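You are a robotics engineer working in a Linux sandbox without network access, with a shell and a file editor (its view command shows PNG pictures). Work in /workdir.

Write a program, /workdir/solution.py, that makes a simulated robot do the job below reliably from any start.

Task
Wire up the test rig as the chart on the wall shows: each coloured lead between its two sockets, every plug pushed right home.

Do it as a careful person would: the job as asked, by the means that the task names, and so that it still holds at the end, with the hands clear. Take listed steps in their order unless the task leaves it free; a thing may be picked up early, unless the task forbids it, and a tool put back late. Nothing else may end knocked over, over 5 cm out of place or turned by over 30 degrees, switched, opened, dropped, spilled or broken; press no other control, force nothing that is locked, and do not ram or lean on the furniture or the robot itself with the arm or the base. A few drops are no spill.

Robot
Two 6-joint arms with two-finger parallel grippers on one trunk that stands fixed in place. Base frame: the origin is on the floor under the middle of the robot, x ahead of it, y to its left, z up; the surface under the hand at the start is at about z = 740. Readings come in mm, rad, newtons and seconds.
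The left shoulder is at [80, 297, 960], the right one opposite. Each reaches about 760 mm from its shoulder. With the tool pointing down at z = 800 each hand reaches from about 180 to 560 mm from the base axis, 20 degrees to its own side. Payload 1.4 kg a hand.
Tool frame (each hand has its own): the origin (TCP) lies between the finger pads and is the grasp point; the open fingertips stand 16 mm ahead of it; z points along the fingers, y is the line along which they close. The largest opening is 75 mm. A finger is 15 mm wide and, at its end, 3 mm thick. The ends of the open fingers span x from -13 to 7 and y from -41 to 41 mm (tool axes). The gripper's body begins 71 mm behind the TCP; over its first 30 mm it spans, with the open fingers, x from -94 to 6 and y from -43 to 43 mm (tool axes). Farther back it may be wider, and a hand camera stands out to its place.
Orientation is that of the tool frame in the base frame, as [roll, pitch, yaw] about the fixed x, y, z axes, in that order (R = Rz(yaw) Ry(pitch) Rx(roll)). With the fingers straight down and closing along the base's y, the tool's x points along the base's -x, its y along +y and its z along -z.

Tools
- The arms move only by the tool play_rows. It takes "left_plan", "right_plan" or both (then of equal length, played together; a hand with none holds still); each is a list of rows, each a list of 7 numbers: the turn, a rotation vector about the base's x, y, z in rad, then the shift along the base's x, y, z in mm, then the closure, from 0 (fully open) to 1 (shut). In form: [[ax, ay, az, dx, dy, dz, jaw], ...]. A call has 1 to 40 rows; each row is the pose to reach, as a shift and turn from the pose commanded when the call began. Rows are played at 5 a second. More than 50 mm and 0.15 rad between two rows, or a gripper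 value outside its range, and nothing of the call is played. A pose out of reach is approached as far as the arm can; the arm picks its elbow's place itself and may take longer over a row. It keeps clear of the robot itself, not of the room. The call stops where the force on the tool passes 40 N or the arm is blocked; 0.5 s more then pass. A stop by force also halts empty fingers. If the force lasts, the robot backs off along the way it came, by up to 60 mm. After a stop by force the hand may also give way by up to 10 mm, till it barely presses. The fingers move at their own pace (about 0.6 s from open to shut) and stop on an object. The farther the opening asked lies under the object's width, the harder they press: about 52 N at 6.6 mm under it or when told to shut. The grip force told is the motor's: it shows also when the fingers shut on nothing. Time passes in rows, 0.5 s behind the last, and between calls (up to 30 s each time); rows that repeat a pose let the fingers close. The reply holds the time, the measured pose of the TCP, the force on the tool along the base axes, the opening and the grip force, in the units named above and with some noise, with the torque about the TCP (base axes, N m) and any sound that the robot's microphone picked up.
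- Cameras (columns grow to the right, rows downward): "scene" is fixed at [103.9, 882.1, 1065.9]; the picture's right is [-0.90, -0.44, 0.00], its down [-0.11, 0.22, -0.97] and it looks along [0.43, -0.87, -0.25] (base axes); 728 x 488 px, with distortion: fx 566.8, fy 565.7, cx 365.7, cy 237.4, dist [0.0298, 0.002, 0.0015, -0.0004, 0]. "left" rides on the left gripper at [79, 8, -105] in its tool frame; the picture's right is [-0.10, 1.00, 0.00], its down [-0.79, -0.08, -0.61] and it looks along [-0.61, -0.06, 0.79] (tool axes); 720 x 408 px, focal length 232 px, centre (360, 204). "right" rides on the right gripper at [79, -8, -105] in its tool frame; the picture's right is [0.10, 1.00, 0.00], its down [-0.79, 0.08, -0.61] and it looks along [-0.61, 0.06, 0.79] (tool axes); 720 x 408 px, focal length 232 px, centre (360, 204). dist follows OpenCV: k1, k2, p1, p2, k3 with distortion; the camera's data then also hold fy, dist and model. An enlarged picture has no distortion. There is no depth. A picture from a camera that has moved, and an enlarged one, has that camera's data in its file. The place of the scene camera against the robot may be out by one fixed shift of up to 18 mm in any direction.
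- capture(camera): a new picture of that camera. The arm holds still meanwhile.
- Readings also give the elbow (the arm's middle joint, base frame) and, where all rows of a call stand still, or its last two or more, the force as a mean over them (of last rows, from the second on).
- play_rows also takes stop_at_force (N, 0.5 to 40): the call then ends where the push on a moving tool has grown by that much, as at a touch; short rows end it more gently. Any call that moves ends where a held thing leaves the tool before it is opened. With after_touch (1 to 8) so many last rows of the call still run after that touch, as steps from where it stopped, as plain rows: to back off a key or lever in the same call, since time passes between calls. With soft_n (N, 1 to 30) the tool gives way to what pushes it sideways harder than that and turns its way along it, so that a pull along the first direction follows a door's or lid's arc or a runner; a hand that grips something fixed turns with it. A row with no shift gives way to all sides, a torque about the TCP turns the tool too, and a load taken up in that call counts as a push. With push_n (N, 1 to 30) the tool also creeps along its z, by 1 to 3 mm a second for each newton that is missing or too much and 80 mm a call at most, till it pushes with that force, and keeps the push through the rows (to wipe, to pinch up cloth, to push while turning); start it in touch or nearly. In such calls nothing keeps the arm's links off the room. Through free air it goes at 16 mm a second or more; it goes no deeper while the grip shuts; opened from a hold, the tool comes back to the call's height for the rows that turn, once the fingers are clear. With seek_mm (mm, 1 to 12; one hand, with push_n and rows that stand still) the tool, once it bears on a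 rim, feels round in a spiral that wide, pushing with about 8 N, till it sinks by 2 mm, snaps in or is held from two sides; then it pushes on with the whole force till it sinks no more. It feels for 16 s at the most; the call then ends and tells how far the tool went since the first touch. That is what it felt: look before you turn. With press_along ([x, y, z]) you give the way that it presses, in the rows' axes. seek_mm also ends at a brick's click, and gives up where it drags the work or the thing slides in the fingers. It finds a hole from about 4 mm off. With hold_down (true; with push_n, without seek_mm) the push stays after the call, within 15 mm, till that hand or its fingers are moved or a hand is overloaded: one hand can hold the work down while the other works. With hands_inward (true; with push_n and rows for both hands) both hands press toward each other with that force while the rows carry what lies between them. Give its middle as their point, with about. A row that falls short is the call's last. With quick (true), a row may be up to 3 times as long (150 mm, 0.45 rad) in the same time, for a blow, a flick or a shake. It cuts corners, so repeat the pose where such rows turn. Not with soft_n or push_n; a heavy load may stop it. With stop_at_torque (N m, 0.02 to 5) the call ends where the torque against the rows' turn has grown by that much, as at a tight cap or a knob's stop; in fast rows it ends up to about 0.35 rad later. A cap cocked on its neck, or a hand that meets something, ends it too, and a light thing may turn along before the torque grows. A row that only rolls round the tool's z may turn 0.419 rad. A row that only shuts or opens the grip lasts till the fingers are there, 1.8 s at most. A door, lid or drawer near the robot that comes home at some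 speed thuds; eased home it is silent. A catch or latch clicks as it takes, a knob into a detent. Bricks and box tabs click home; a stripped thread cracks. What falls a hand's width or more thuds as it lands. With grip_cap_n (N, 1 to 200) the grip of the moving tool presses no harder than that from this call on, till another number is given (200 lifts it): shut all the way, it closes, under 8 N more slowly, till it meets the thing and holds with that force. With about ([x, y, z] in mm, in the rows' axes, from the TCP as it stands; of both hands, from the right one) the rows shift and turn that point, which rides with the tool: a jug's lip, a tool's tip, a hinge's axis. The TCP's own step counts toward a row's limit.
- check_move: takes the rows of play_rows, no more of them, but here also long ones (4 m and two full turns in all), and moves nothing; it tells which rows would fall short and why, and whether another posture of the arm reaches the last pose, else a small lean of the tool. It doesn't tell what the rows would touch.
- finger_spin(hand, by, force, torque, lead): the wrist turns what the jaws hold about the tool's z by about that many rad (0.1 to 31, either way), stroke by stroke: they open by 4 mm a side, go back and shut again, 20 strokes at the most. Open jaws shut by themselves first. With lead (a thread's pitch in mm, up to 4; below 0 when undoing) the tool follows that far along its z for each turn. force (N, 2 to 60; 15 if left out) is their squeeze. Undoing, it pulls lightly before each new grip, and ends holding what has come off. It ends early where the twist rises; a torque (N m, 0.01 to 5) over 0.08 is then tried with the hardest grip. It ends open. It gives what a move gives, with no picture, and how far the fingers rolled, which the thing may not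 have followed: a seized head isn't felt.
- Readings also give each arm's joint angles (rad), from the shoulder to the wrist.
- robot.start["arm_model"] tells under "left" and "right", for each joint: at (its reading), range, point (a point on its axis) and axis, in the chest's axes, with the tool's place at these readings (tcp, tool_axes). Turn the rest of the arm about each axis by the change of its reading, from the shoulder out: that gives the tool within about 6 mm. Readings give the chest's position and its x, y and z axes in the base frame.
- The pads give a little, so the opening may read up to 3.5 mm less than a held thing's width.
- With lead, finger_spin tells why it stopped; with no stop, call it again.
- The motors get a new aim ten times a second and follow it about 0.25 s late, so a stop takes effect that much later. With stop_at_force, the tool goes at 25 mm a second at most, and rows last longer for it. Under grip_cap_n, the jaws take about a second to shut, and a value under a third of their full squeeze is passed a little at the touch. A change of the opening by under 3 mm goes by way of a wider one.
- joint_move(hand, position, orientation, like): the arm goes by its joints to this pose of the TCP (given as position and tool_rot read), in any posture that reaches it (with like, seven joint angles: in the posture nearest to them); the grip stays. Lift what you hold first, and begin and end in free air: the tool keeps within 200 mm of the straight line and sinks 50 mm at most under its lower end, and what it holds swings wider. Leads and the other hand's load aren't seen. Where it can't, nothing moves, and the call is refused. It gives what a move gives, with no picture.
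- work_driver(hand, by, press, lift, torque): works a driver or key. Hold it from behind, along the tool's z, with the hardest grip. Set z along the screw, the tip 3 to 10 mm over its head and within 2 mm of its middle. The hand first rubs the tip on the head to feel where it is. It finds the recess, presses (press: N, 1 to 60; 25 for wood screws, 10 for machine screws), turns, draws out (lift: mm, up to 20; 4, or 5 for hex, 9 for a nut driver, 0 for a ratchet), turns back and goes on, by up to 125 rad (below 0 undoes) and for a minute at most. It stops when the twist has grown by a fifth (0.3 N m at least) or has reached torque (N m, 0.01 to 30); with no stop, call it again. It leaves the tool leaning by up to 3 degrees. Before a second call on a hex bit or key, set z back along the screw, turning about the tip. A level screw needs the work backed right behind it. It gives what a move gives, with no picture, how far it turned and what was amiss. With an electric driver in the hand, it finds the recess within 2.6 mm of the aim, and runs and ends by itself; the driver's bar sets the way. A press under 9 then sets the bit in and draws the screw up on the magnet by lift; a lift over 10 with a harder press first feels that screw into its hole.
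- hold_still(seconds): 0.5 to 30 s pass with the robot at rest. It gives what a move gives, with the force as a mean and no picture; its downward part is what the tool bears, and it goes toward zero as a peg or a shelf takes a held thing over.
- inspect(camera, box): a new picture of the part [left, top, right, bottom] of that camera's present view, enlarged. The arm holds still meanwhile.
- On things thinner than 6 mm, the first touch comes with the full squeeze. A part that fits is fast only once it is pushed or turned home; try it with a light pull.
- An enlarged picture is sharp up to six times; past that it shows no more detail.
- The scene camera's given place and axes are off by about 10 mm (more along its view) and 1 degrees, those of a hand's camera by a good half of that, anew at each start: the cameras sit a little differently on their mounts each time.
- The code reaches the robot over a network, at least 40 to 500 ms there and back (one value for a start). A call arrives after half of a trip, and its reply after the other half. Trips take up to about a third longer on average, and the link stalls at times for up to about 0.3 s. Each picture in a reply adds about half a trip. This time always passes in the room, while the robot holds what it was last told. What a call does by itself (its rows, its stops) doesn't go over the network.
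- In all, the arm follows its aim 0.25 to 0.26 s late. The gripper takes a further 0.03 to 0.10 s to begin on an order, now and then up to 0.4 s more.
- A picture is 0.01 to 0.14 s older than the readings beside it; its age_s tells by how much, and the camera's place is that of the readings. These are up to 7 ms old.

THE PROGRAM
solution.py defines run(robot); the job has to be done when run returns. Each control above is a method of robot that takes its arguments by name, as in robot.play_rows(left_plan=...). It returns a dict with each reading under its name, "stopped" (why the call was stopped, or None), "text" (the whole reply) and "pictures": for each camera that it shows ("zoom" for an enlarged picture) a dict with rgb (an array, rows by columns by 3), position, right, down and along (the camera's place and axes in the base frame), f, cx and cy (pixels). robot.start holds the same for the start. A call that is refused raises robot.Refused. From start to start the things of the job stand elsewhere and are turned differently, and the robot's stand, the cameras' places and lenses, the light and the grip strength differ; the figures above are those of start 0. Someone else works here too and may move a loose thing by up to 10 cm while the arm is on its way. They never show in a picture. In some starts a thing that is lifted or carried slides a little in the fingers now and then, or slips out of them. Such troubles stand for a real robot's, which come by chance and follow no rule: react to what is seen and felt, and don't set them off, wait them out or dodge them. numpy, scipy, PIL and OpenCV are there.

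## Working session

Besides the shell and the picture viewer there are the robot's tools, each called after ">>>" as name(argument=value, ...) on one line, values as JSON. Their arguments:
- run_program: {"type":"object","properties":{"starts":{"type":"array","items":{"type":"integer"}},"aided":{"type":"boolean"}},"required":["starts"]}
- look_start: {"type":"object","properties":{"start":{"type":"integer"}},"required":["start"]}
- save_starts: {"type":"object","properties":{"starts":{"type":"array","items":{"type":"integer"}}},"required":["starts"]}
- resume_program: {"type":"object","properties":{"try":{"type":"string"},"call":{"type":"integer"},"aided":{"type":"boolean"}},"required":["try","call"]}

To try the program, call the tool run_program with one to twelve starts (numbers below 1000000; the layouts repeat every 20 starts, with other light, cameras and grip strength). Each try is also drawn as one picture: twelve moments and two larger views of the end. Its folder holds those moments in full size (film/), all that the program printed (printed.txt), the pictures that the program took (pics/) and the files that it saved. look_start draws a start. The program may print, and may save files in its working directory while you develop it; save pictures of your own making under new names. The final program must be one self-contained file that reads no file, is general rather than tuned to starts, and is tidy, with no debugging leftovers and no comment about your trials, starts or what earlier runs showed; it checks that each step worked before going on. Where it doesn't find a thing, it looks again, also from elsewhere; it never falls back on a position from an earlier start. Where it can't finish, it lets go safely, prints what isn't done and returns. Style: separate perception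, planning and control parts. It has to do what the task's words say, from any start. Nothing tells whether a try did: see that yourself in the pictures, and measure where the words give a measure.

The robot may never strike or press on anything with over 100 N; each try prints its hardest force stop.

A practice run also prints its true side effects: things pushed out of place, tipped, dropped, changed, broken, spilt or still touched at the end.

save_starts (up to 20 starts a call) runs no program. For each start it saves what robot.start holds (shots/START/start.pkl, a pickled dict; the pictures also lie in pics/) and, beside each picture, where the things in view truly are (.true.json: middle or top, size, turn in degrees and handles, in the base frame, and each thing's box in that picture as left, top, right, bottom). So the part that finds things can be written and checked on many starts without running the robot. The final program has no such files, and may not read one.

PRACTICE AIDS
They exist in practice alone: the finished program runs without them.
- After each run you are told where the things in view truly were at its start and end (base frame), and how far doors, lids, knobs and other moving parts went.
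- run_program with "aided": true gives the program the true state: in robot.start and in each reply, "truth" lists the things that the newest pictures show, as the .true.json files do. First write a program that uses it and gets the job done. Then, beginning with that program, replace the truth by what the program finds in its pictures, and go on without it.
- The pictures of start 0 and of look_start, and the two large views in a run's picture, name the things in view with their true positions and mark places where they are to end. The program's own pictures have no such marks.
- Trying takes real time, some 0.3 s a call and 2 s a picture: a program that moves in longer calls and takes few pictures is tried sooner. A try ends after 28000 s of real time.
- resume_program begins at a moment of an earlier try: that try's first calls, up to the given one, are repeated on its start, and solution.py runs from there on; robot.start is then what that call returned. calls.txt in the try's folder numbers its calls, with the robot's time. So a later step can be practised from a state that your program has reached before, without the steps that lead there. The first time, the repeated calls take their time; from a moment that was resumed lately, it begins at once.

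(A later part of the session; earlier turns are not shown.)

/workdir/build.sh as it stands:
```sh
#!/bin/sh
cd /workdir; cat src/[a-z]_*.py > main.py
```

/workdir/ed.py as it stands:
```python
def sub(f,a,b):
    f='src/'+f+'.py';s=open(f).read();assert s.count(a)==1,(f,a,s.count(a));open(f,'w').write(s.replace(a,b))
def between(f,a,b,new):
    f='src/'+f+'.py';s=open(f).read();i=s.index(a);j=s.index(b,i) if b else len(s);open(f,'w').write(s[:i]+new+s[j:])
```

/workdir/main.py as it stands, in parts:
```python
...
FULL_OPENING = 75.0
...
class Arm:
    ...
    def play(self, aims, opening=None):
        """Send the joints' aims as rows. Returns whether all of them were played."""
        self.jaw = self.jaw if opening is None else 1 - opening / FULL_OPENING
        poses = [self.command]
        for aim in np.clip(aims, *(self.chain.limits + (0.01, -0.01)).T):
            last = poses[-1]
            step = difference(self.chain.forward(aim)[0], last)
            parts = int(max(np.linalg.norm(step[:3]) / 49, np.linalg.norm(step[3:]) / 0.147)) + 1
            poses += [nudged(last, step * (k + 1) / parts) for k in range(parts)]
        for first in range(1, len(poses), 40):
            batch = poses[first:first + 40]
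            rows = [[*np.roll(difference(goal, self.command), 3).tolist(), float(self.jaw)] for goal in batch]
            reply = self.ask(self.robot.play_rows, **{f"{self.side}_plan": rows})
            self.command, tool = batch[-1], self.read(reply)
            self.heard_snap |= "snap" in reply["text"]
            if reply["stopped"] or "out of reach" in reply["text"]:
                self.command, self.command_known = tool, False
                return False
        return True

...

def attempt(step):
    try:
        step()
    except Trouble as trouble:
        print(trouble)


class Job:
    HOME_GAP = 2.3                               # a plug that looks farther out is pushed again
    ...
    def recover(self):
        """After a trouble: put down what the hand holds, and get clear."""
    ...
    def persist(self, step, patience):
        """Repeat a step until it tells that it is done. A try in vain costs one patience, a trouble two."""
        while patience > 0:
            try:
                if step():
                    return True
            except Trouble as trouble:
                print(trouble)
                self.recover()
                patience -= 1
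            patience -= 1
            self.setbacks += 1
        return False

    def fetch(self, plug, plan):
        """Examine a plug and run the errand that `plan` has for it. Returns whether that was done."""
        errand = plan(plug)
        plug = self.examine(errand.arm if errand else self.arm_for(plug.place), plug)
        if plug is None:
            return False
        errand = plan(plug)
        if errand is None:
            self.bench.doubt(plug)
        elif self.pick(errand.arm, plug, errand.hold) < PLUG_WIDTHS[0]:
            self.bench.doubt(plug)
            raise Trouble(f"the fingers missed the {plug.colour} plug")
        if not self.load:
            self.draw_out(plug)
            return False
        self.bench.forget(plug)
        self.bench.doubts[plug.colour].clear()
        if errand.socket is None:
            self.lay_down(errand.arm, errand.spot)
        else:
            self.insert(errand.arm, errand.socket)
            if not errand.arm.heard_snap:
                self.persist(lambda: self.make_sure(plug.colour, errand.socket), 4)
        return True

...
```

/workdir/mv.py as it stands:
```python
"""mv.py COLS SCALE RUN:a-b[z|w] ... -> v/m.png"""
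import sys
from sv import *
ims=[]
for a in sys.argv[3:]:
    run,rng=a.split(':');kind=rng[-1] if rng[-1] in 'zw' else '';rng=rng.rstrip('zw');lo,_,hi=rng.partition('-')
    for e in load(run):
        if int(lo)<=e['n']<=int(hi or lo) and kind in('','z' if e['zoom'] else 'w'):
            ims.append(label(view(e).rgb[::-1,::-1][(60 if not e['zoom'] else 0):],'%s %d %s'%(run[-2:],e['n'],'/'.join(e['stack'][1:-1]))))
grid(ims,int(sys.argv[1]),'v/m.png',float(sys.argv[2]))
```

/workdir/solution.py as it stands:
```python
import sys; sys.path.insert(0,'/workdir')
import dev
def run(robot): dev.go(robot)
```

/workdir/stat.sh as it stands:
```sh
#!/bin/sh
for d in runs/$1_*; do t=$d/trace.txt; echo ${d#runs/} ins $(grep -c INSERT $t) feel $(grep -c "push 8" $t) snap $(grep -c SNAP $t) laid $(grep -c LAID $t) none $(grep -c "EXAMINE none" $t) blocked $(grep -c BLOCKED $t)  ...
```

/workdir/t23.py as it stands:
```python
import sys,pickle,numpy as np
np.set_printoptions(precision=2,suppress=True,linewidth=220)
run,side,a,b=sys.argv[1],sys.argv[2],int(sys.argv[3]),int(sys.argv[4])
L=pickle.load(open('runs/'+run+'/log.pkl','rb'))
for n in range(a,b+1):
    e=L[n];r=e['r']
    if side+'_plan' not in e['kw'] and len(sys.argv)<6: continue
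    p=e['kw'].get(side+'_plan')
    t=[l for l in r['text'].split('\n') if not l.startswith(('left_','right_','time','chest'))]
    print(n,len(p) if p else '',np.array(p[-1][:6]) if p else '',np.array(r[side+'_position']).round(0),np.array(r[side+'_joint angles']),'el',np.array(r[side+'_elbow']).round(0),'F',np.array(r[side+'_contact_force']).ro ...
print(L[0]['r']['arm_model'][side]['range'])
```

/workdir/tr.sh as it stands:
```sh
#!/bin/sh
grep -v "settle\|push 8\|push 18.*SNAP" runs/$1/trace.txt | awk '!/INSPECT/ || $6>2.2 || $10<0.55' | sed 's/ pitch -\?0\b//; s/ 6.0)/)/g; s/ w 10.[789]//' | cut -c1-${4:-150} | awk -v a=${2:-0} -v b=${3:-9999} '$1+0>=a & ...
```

```bash
cd /workdir; ./stat.sh 025; for s in 137 159 134 130 124 132 179 157; do grep -c LIFT runs/025_start$s/trace.txt; done | xargs; cat runs/025_*/trace.txt | grep "INSPECT" | awk '$6>1.5' | head
```

```text
025_start124 ins 14 feel 15 snap 14 laid 4 none 0 blocked 0 pinch 0 trouble 0 maxgap 0.5 minq 0.70 minshare 0.71 549 961s END real 1363
025_start130 ins 16 feel 16 snap 16 laid 9 none 5 blocked 3 pinch 0 trouble 1 maxgap 0.8 minq 0.61 minshare 0.82 763 1383s END real 1990
025_start132 ins 14 feel 15 snap 14 laid 4 none 0 blocked 0 pinch 0 trouble 0 maxgap 1.8 minq 0.62 minshare 0.89 522 1052s END real 1476
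025_start134 ins 14 feel 18 snap 14 laid 8 none 1 blocked 0 pinch 0 trouble 0 maxgap 1.0 minq 0.66 minshare 0.89 627 1106s END real 1534
025_start137 ins 14 feel 15 snap 14 laid 6 none 2 blocked 1 pinch 0 trouble 1 maxgap 0.2 minq 0.63 minshare 0.60 607 1089s END real 1487
025_start157 ins 18 feel 43 snap 16 laid 8 none 1 blocked 2 pinch 0 trouble 3 maxgap 1.0 minq 0.69 minshare 0.76 852 1786s END real 2443
025_start159 ins 15 feel 15 snap 15 laid 6 none 2 blocked 2 pinch 0 trouble 0 maxgap 1.0 minq 0.68 minshare 0.79 670 1462s END real 1899
025_start179 ins 16 feel 21 snap 15 laid 7 none 2 blocked 2 pinch 0 trouble 2 maxgap 1.5 minq 0.71 minshare 0.80 709 1221s END real 1901
0 1 0 2 0 0 1 2
512 1037s INSPECT 4 gap 1.8 roll 0 q 0.93 c 0.90
```

View /workdir/runs/025_start179/film.png

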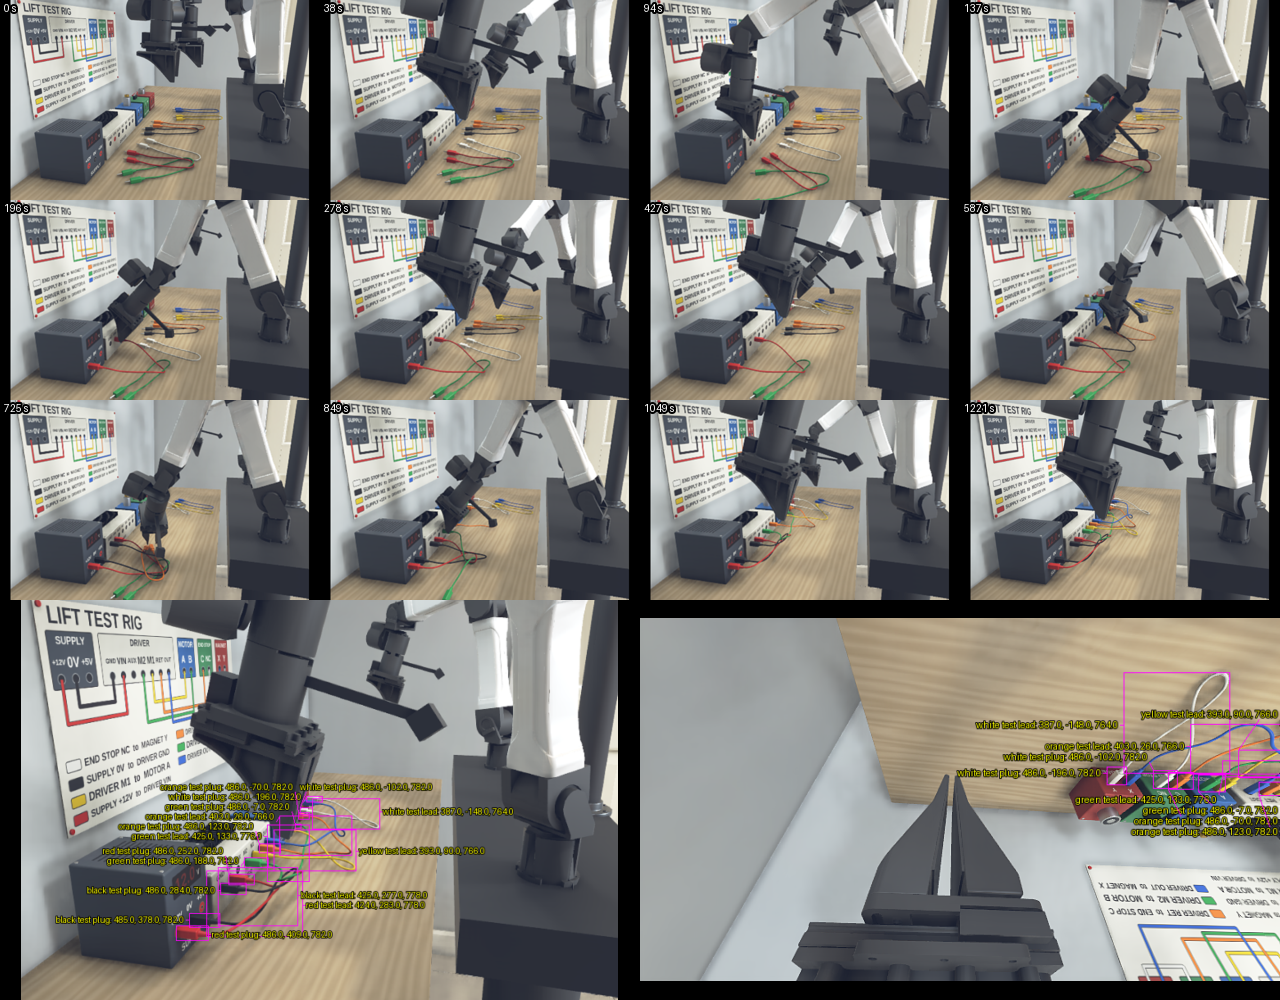

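```bash
cd /workdir && cat runs/*/trace.txt | grep TROUBLE | sed 's/^[0-9]* [0-9]*s TROUBLE //; s/\(green\|red\|white\|black\|orange\|yellow\|blue\)/C/; s/\(left\|right\)/S/; s/\[.*//; s/find .*/find/' | sort | uniq -c | sort -rn | head -24; grep -l slipped runs/*/trace.txt; cat runs/02[145]*/trace.txt | grep "seen dz" | sed 's/.*seen dz//' | awk '{a=$1<0?-$1:$1; h[int(a)]++; p=$3<0?-$3:$3; g[int(p/2)*2]++} END{for(k in h) print "dz",k,h[k]; for(k in g) print "pitch",k,g[k]}' | sort -k1,1 -k2n | xargs
```

```text
    652 the S arm was stopped on its way
     71 the picture does not show the bench
     12 the fingers do not get round the C plug
     10 the C plug does not find
      9 something holds the S hand back
      7 no loose C plug is to be seen
      5 the fingers missed the C plug
      5 no arm can take the C plug
      4 the S arm does not reach 
      4 the C plug swerves off its way
      3 the robot refuses: -0.01866666666666683 is not a number from 0 to 1
      3 the robot refuses: -0.010666666666666602 is not a number from 0 to 1
      3 the robot refuses: -0.009333333333333416 is not a number from 0 to 1
      3 the robot refuses: -0.005333333333333412 is not a number from 0 to 1
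      2 the fingers shut to 0.0 mm on the C plug
      1 the fingers shut to 5.6 mm on the C plug
      1 the fingers shut to 22.4 mm on the C plug
      1 the fingers shut to 2.4 mm on the C plug
      1 the fingers shut to 2.0 mm on the C plug
      1 the fingers shut to 15.2 mm on the C plug
      1 the fingers shut to 1.6 mm on the C plug
      1 the fingers shut to 1.2 mm on the C plug
      1 the S arm does not reach MAGNET Y with this hold
dz 0 215 dz 1 130 dz 2 26 dz 3 8 dz 4 2 dz 5 4 dz 6 1 dz 8 1 pitch 0 290 pitch 2 64 pitch 4 25 pitch 6 4 pitch 8 3 pitch 10 1
```

```bash
cd /workdir && ./tr.sh 025_start157 300 700 140 | grep -v "^left_\|^right_" | head -90
```

```text
300 610s BLOCKED black (-128 -105) yaw 1 share 0.68 w 15.8 aside 1.0 hand -0.9 end -2.4
310 630s DRAWN black (-128 -105) yaw 1
323 653s PICK left black (-123 -87) yaw 16 share 0.93 held [ 1.7  0.1 -0.1] aside 1.0 hand -0.8 end -1.1
327 660s  INSERT 3 roll 0 seen dz -0.1
346 698s PICK left black (-95 -113) yaw -44 share 0.99 held [-1.7  1.5 -0.1] w 11.3 aside -0.5 hand 0.7 end -0.1
350 706s  INSERT 1 roll -0 seen dz 1.3 pitch 5
387 803s TROUBLE the black plug does not find SUPPLY 0V
394 817s  LAID (-80 -73) yaw 0
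400 824s LIFT black
406 838s PICK left black (-14 96 42.0) yaw 0 share 0.87 held [-0.6  0.1  0.4] aside 0.5 hand 0.4 end 0.6
407 841s SOUND ['heard: pop']
407 841s  push -12 [13.5  0.7  0.5] -> [-6.8  1.5 -5.8] 
408 842s  way (-160 300) yaw 25 [array([-60., 300., 540.]), array([-60., 300., 450.]), array([-230.,  198.,  230.])]
414 862s  INSERT 3 roll -0 seen dz -0.6 pitch -1
424 886s EXAMINE none black (-160 300) yaw 25 []
436 906s   locate FAILED ['straddle', 'look']
439 914s PICK left black (-152 289) yaw 72 share 0.76 held [ 2.5  2.  -0.5] aside 5.0 hand -4.5 end 1.7
443 922s  INSERT 1 roll 0 seen dz -8.6 pitch -9
494 1055s TROUBLE the black plug swerves off its way
501 1068s  LAID (-100 319) yaw 0
501 1068s LIFT black
508 1083s PICK left black (-14 96 42.0) yaw 0 share 0.76 held [-1.4  0.7 -0.3] aside 0.5 hand 0.8 end 0.7
509 1086s SOUND ['heard: pop']
509 1086s  push -12 [13.4  0.9  0.4] -> [-5.4  1.6 -6.8] 
510 1088s  way (-200 290) yaw 25 [array([-100.,  290.,  540.]), array([-100.,  290.,  450.]), array([-270.,  193.,  230.])]
516 1107s  INSERT 3 roll 0 seen dz -0.4 pitch -1
534 1146s   locate FAILED ['straddle', 'look']
537 1153s PICK left black (-170 281 6.8) yaw 71 pitch 3 share 0.90 held [ 2.7  1.9 -0. ] aside 6.0 hand -6.2 end 2.1
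541 1161s  INSERT 1 roll 0 seen dz -5.5 pitch -6
554 1192s PLAN 3.2 orange green yellow blue {'gre': [290, 252], 'ora': [64], 'yel': [-412, -440], 'blu': [-488, -530]}
569 1224s STRADDLE 24.0 fail aside -2.0 hand 3.3 end 1.5 sunk [ 1.5  0.3 12.1]
580 1249s STRADDLE 16.0 fail aside -1.0 hand 1.0 end -0.4 sunk [-0.3  0.5 11.5]
584 1256s BLOCKED orange (-124 61) yaw -104 share 0.78 w 15.8 aside -1.0 hand 1.0 end -0.4
590 1269s STOP ['draw_out', 'grip'] stopped in row 3 (left hand): the held thing left the tool; the commanded pose is now the measured one
595 1278s DRAWN orange (-124 61) yaw -104
610 1311s PICK left orange (-141 65) yaw -101 share 1.00 held [ 1.3  0.4 -0.5] aside 0.0 hand 2.2 end 0.4
614 1320s  INSERT 8 roll 0 seen dz 0.3
634 1361s PICK left orange (-68 36) yaw 28 share 1.00 held [-1.5  1.4  0. ] aside 0.0 hand -0.4 end 0.5
638 1368s  INSERT 12 roll 1 seen dz -0.4 pitch -1
650 1397s PLAN 3.1 green yellow blue {'gre': [252, 290], 'yel': [-412, -442], 'blu': [-488, -530]}
662 1420s PICK left green (-100 251) yaw 22 share 0.98 held [-3.   1.9 -0.7] aside 0.5 hand -2.0 end -2.5
666 1427s  INSERT 6 roll 0 seen dz -0.8
687 1472s PICK left green (-108 270) yaw 66 share 0.99 held [ 0.1  1.6 -0.2] aside 0.0 hand -0.8 end -0.8
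691 1480s  INSERT 11 roll 1 seen dz 0.2 pitch 2
694 1491s  push 18 [ 6.4 -0.4  1.4] -> [ 8.9 -0.5  1.1] 
695 1495s  push 24 [ 8.9 -0.5  1.1] -> [12.2 -0.6  0.8] SNAP
```

```bash
cd /workdir && grep "held thing left" runs/*/trace.txt | sed 's/stopped in.*//' | cut -c1-110 | head -30; grep -l "refuses" runs/*/trace.txt; grep -l "not show the bench" runs/*/trace.txt
```

```text
runs/018_start51/trace.txt:484 958s STOP ['next_lead', 'insert'] 
runs/018_start51/trace.txt:614 1245s STOP ['next_lead', 'draw_out'] 
runs/018_start51/trace.txt:674 1379s STOP ['draw_out', 'grip'] 
runs/020_start59/trace.txt:544 1074s STOP ['next_lead', 'lay_down'] 
runs/021_start79/trace.txt:360 743s STOP ['next_lead', 'draw_out'] 
runs/021_start99/trace.txt:362 653s STOP ['next_lead', 'insert'] 
runs/024_start119/trace.txt:368 839s STOP ['next_lead', 'draw_out'] 
runs/025_start137/trace.txt:302 557s STOP ['draw_out', 'grip'] 
runs/025_start157/trace.txt:590 1269s STOP ['draw_out', 'grip'] 
runs/024_start117/trace.txt
runs/024_start139/trace.txt
runs/013_start40/trace.txt
runs/013_start43/trace.txt
runs/013_start49/trace.txt
```

```bash
cd /workdir && ./tr.sh 018_start51 470 510 150 | head -14; echo; ./tr.sh 020_start59 535 570 150 | head; echo; ./tr.sh 021_start99 350 390 150 | head -12; python3 t23.py 021_start99 left 361 368 | sed 's/.*F \[/F [/; s/left joints allow[^]]*]//' | cut -c1-150
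```

```text
483 956s PICK right yellow (-117 -341 9.4) yaw -79 pitch -14 share 0.76 held [3.6 1.6 0.5]
484 958s STOP ['next_lead', 'insert'] stopped in row 7 (right hand): the held thing left the tool; the commanded pose is now the measured one
484 958s TROUBLE the right arm was stopped on its way
505 1007s PICK right yellow (-119 -335 9.0) yaw -85 pitch -12 share 0.75 held [4.2 4.3 0.2]
509 1015s  INSERT 7 roll 10 seen dz 3.4 pitch 5

540 1067s PINCH 4.2 49.7
543 1072s PINCH 3.2 44.2
544 1074s STOP ['next_lead', 'lay_down'] stopped in row 6 (left hand): the held thing left the tool; the commanded pose is now the measured one
544 1074s TROUBLE the left arm was stopped on its way
563 1110s PICK left orange (-75 53 25.8) yaw 56 pitch 8 share 1.00 held [2.9 1.9 0.3] aside 2.0 hand -4.3
567 1117s  INSERT 8 roll 1 seen dz 4.0 pitch 5

361 650s PICK left orange (-82 99 26.6) yaw 89 pitch -8 share 0.78 held [ 2.   2.4 -0.4] w 10.6 aside -3.0 hand 1.3 end -2.9
362 653s STOP ['next_lead', 'insert'] stopped in row 14 (left hand): the held thing left the tool; the commanded pose is now the measured one
362 653s TROUBLE the left arm was stopped on its way
385 688s BLOCKED orange (-57 78 34.8) yaw 73 pitch 2 share 0.53 w 0.0 aside -3.0 hand 1.3 end 1.0
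F [-2. -0.  0.] 10.6 
F [-3.  2.  0.] 0.0  stopped in row 14 (left hand): the held thing left the tool; the commanded pose is now the measured one
F [-3.  2. -1.] 20.1 
F [-0.  0. -1.] 20.1 
F [ 0. -0. -2.] 44.9 
F [-1.  1.  0.] 2.0 
F [-3.  0. -2.] 2.0 
[[-2.58309, 3.01942], [-1.53589, 2.05949], [0.0, 0.0], [0.03491, 3.05433], [-1.53589, 1.53589], [0.03491, 3.10669], [-2.05949, 2.05949]]
```

```bash
cd /workdir && for f in runs/0{1[89],2}*/trace.txt; do awk -v f=${f:5:12} '/SOUND/{s=$0;getline;if($0!~/push -/)print f,s}' $f; done | cut -c1-100 | head -30; echo; for f in runs/0{1[89],2}*/trace.txt; do awk -v f=${f:5:12} '/INSPECT/ && ($6>1.9||$10<0.55){print f,$0}' $f; done | cut -c1-100 | head -30
```

```text
020_start59/ 688 1379s SOUND ['heard: pop']
024_start119 604 1395s SOUND ['heard: thud']
024_start139 502 919s SOUND ['heard: pop']

018_start48/ 600 1232s INSPECT 15 gap 2.2 roll 0 q 0.82
018_start48/ 634 1268s INSPECT 3 gap 2.0 roll 0 q 0.88
018_start51/ 852 1738s INSPECT 10 gap 4.5 roll -5 q 0.52
018_start51/ 868 1774s INSPECT 10 gap 5.2 roll 10 q 0.50
018_start51/ 880 1793s INSPECT 10 gap 4.8 roll 0 q 0.51
018_start51/ 895 1820s INSPECT 10 gap 4.8 roll 5 q 0.51
019_start48/ 301 604s INSPECT 13 gap 3.2 roll 40 q 0.52 c 0.17
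020_start56/ 177 373s INSPECT 15 gap 8.0 roll 5 q 0.89 c 0.92
020_start58/ 167 296s INSPECT 15 gap 5.8 roll 5 q 0.87 c 0.92
024_start119 754 1737s INSPECT 14 gap 2.0 roll 0 q 0.95 c 0.94
024_start74/ 769 1472s INSPECT 0 gap 2.8 roll 0 q 0.90 c 0.93
```

```bash
cd /workdir && ./tr.sh 024_start119 585 640 150 | head -14; grep -A12 "^769 " runs/024_start74/trace.txt | cut -c1-140; python3 mv.py 2 1 024_start74:769z 024_start119:754z 025_start132:512z 024_start74:775-790z
```

```text
593 1364s DRAWN green (-152 267 13.8) yaw 117 pitch 4
595 1369s EXAMINE none green (-150 268) yaw 112 ['(-114 102) yaw -82 pitch 0']
595 1369s LIFT green
601 1384s PICK left green (-14 0 42.0) yaw 0 share 0.70 held [-1.4  1.2  0.1] aside 0.5 hand -1.0 end -1.6
602 1387s SOUND ['heard: pop']
602 1387s  push -12 [13.2 -1.   0.2] -> [-12.6   2.5 -11.1] 
603 1389s  way (-100 -26) yaw 0 [array([  0., -26., 540.]), array([  0., -26., 450.]), array([-170.,  -13.,  230.])]
604 1395s SOUND ['heard: thud']
609 1408s  INSERT 6 roll -0 seen dz -0.2 pitch -1
618 1430s EXAMINE none green (-100 -26) yaw 0 ['(-132 38) yaw 38 pitch 0']
632 1460s PICK left green (-134 35) yaw 37 share 0.77 held [2.4 1.  0.5] aside 1.0 hand -1.3 end -1.6
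636 1467s  INSERT 11 roll 1 seen dz -0.3
769 1472s INSPECT 0 gap 2.8 roll 0 q 0.90 c 0.93
776 1486s PICK left red (-17 222 42.0) yaw 0 pitch 0 share 0.93 held [ 0.2 -0.1  0.2] w 10.7 aside -0.5 hand 2.7 end 0.5
777 1490s  push 18 [10.7  0.4  1.1] -> [10.9  0.2 -0.2] w 10.7 
778 1493s  push 24 [10.9  0.2 -0.2] -> [10.8  0.5 -0.3] w 10.7 
779 1496s STOP ['push_home', 'push'] stopped in row 10 (left hand): the arm was blocked; the commanded pose is now the measured one
779 1496s  push 30 [10.8  0.5 -0.3] -> [12.3 -0.2  2.1] w 10.7 
786 1504s INSPECT 0 gap 0.2 roll 0 q 0.91 c 0.93
787 1507s END real 2183
```

View /workdir/v/m.png

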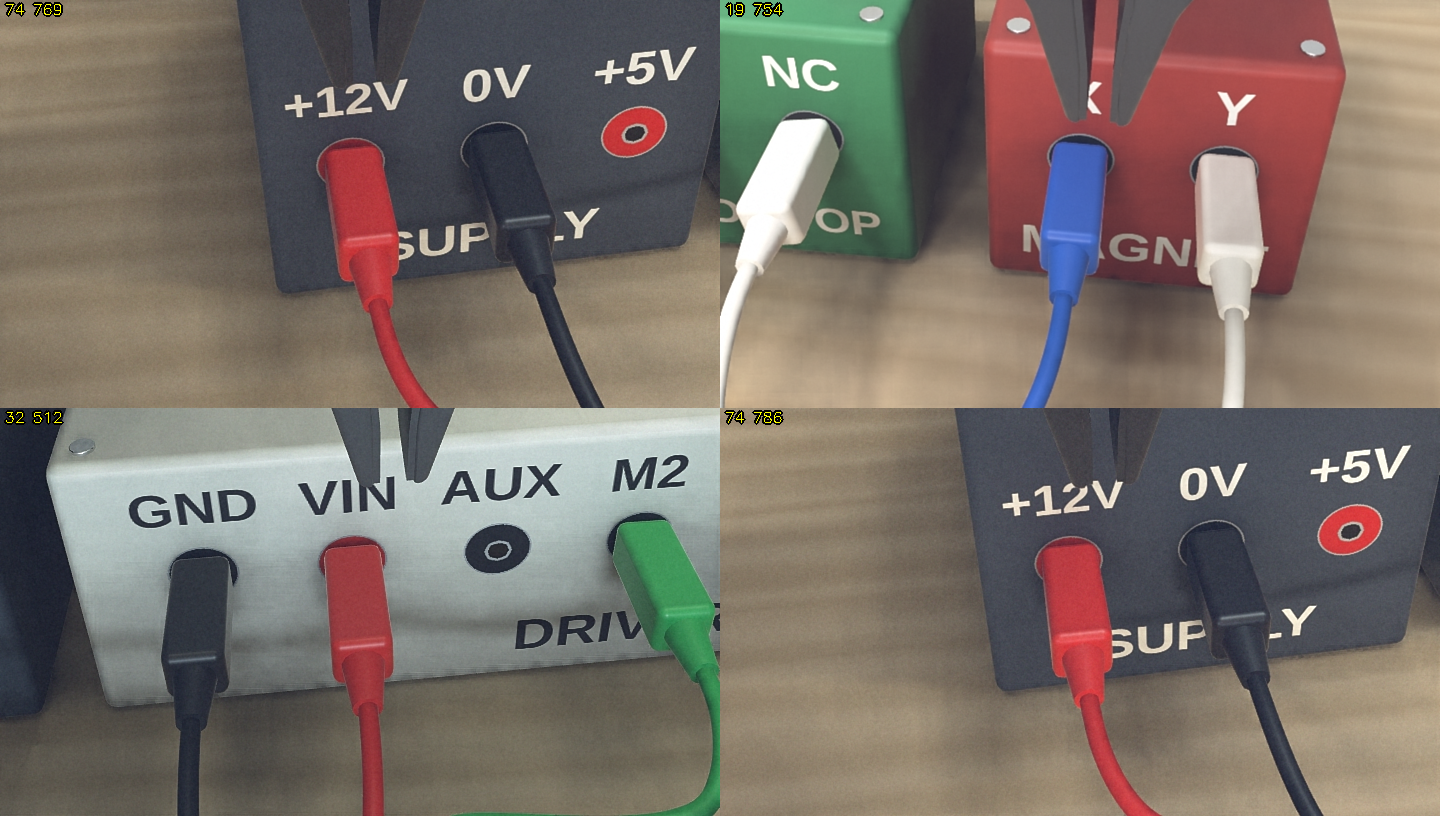

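```bash
cd /workdir && python3 - <<'E'
from ed import *
sub('h_arm','''self.jaw if opening is None else 1 - opening / FULL_OPENING''','''self.jaw if opening is None else max(0.0, 1 - opening / FULL_OPENING)''')
sub('m_job','''def attempt(step):
    try:
        step()
    except Trouble as trouble:
        print(trouble)
''','''def attempt(step):
    """Take a step. Returns its result, or None if it runs into trouble or a fit has nothing to go by."""
    try:
        return bool(step())
    except (Trouble, ValueError) as trouble:
        print("Setback:", trouble)
        return None
''')
between('m_job','''        while patience > 0:
''','''    def fetch(''','''        while patience > 0:
            done = attempt(step)
            if done:
                return True
            if done is None:
                self.recover()
                patience -= 1
            patience -= 1
            self.setbacks += 1
        return False

''')
sub('m_job','''"""Take a step. Returns its result, or None if it runs into trouble or a fit has nothing to go by."""''','''"""Take a step. Returns whether it tells that it is done; None if it runs into trouble or a fit fails."""''')
E
./build.sh; python3 dead.py; grep -n "#" main.py | grep -v "# ---" | cut -c1-150 | sed 's/  */ /g' | head -70; grep -n -i "trial\|earlier\|debug\|start [0-9]\|open(\|pickle\|imwrite" main.py
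```

```text
unused local push aim
17:# The shapes of things
20:# name: (middle y, width, top z, sockets from left to right)
32:EDGE_DEPTH = 1.0 # the rounded edges lie this far behind the rings
33:FOOT = 2.0 # the boxes stand this far above the bench
34:BENCH_Z = 740.0 # in the base frame
43:# Geometry
91:# Perception: pictures and the rig
295: self.patches = {} # (y, z) -> (pixels per mm, half width, half height, picture)
343:# Perception: where a hand really is
347:FINGERTIP = np.array([7.0, 1.5, 16.0]) # a fingertip's rear corner; y counts from the pad
348:FINGER_PARTS = [ # convex parts of a finger; y counts from the pad
513:# Perception: leads and plugs
516:# A plug's frame lies in the middle of its body; x points along its pin.
517:BODY = np.array([14.0, 6.0, 6.0]) # half sizes
520:# Each material against the bench, lit and shaded: log of red to green, of blue to green, of brightness.
780: self.doubts = {colour: [] for colour in COLOURS} # places where a plug was seen in error
818:# Perception: a plug in the hand or in its socket
886:# Perception: the chart
944:# Planning: poses and holds
948:TILTS = np.radians([40.0, 32.0, 24.0]) # the fingers lean forward, so the palm clears the boxes
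950:PLUG_WIDTHS = 9.0, 12.8 # what the opening may read with a plug in the grip
951:HOVER_HEIGHT, TRAVEL_HEIGHT = 21.0, 115.0 # above a grasp; above the bench
1032:# Planning: errands
1036:LOOP_MARGIN = 25.0 # a plug has to lie this far beside a finished lead
1143:# Planning: the order of the leads
1152: BERTHS = np.arange(-520.0, 296.0, 5.0) # where the middle of a lead may be laid
1153: PLUGS = np.array([-21.0, 21.0]) # its plugs then lie to either side
1154: PICK_REACH, PUSH_REACH = 115.0, 170.0 # how far an arm works beyond the robot's middle
1226:# Control: one arm
1273: STIFFNESS = np.array([80.0, 80.0, 80.0, 10.0, 10.0, 10.0]) * 1000 # N mm per rad
1274: MOST_LAG = 0.12 # rad; more means an outside force
1275: CAMERA_MIDDLE = np.array([95.0, 0.0, -125.0]) # in the tool frame
1276: STAND_FRONT, STAND_TOP = 188.0, 888.0 # base x and z; the camera has to stay before or above them
1448:# Control: getting to know the place
1522:# Control: the job
1542: HOME_GAP = 2.3 # a plug that looks farther out is pushed again
1543: MOST_SETBACKS = 80 # tries in vain, after which the job is given up
1544: SWELL = np.array([0.3, 0.6, 0.8, 0.95, 1, 1, 1, 0.6, 0.2, 0, 0]) # a push's force, row by row
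1549: self.busy = None # the one arm that is over the bench
1552: self.wiring = {} # colour -> its two sockets
1553: self.plugged = set() # the sockets that have their plugs
1561: # -- getting about --
1584: # -- looking --
1648: # -- handling a plug --
1743: longer = 0.0 # how much farther than thought the pin stands out
1823: # -- the steps of the job --
```

```bash
cd /workdir && sed -n '/^def attempt/,/^class Job/p;/    def persist/,/    def fetch/p;/    def wire_all/,$p' main.py && cp main.py solution.py && cp -r src bak/src7 && python3 -W error -c "import solution" && md5sum solution.py
```

```text
def attempt(step):
    """Take a step. Returns whether it tells that it is done; None if it runs into trouble or a fit fails."""
    try:
        return bool(step())
    except (Trouble, ValueError) as trouble:
        print("Setback:", trouble)
        return None


class Job:
    def persist(self, step, patience):
        """Repeat a step until it tells that it is done. A try in vain costs one patience, a trouble two."""
        while patience > 0:
            done = attempt(step)
            if done:
                return True
            if done is None:
                self.recover()
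                patience -= 1
            patience -= 1
            self.setbacks += 1
        return False

    def fetch(self, plug, plan):
    def wire_all(self):
        """Returns the sockets that are left without their plug pushed home."""
        for _ in range(3):
            left = [colour for colour in COLOURS if self.open_sockets(colour)]
            while left and self.setbacks < self.MOST_SETBACKS:
                left.remove(self.next_lead(left))
            missing = self.check_all()
            if not missing or self.setbacks >= self.MOST_SETBACKS:
                break
        return missing

    def run(self):
        if not self.persist(self.prepare, 6):
            print("Not done: no lead is wired, as the rig or its chart could not be made out.")
        elif missing := self.wire_all():
            print("Not done: no plug is seen to be home in", ", ".join(SOCKET_NAMES[socket] for socket in missing))
        else:
            print("All leads are wired.")
        self.persist(lambda: self.park(self.busy) or True, 4)


def run(robot):
    Job(robot).run()
27542f4b7f51da9d3edbe531ba60ec71  solution.py
```

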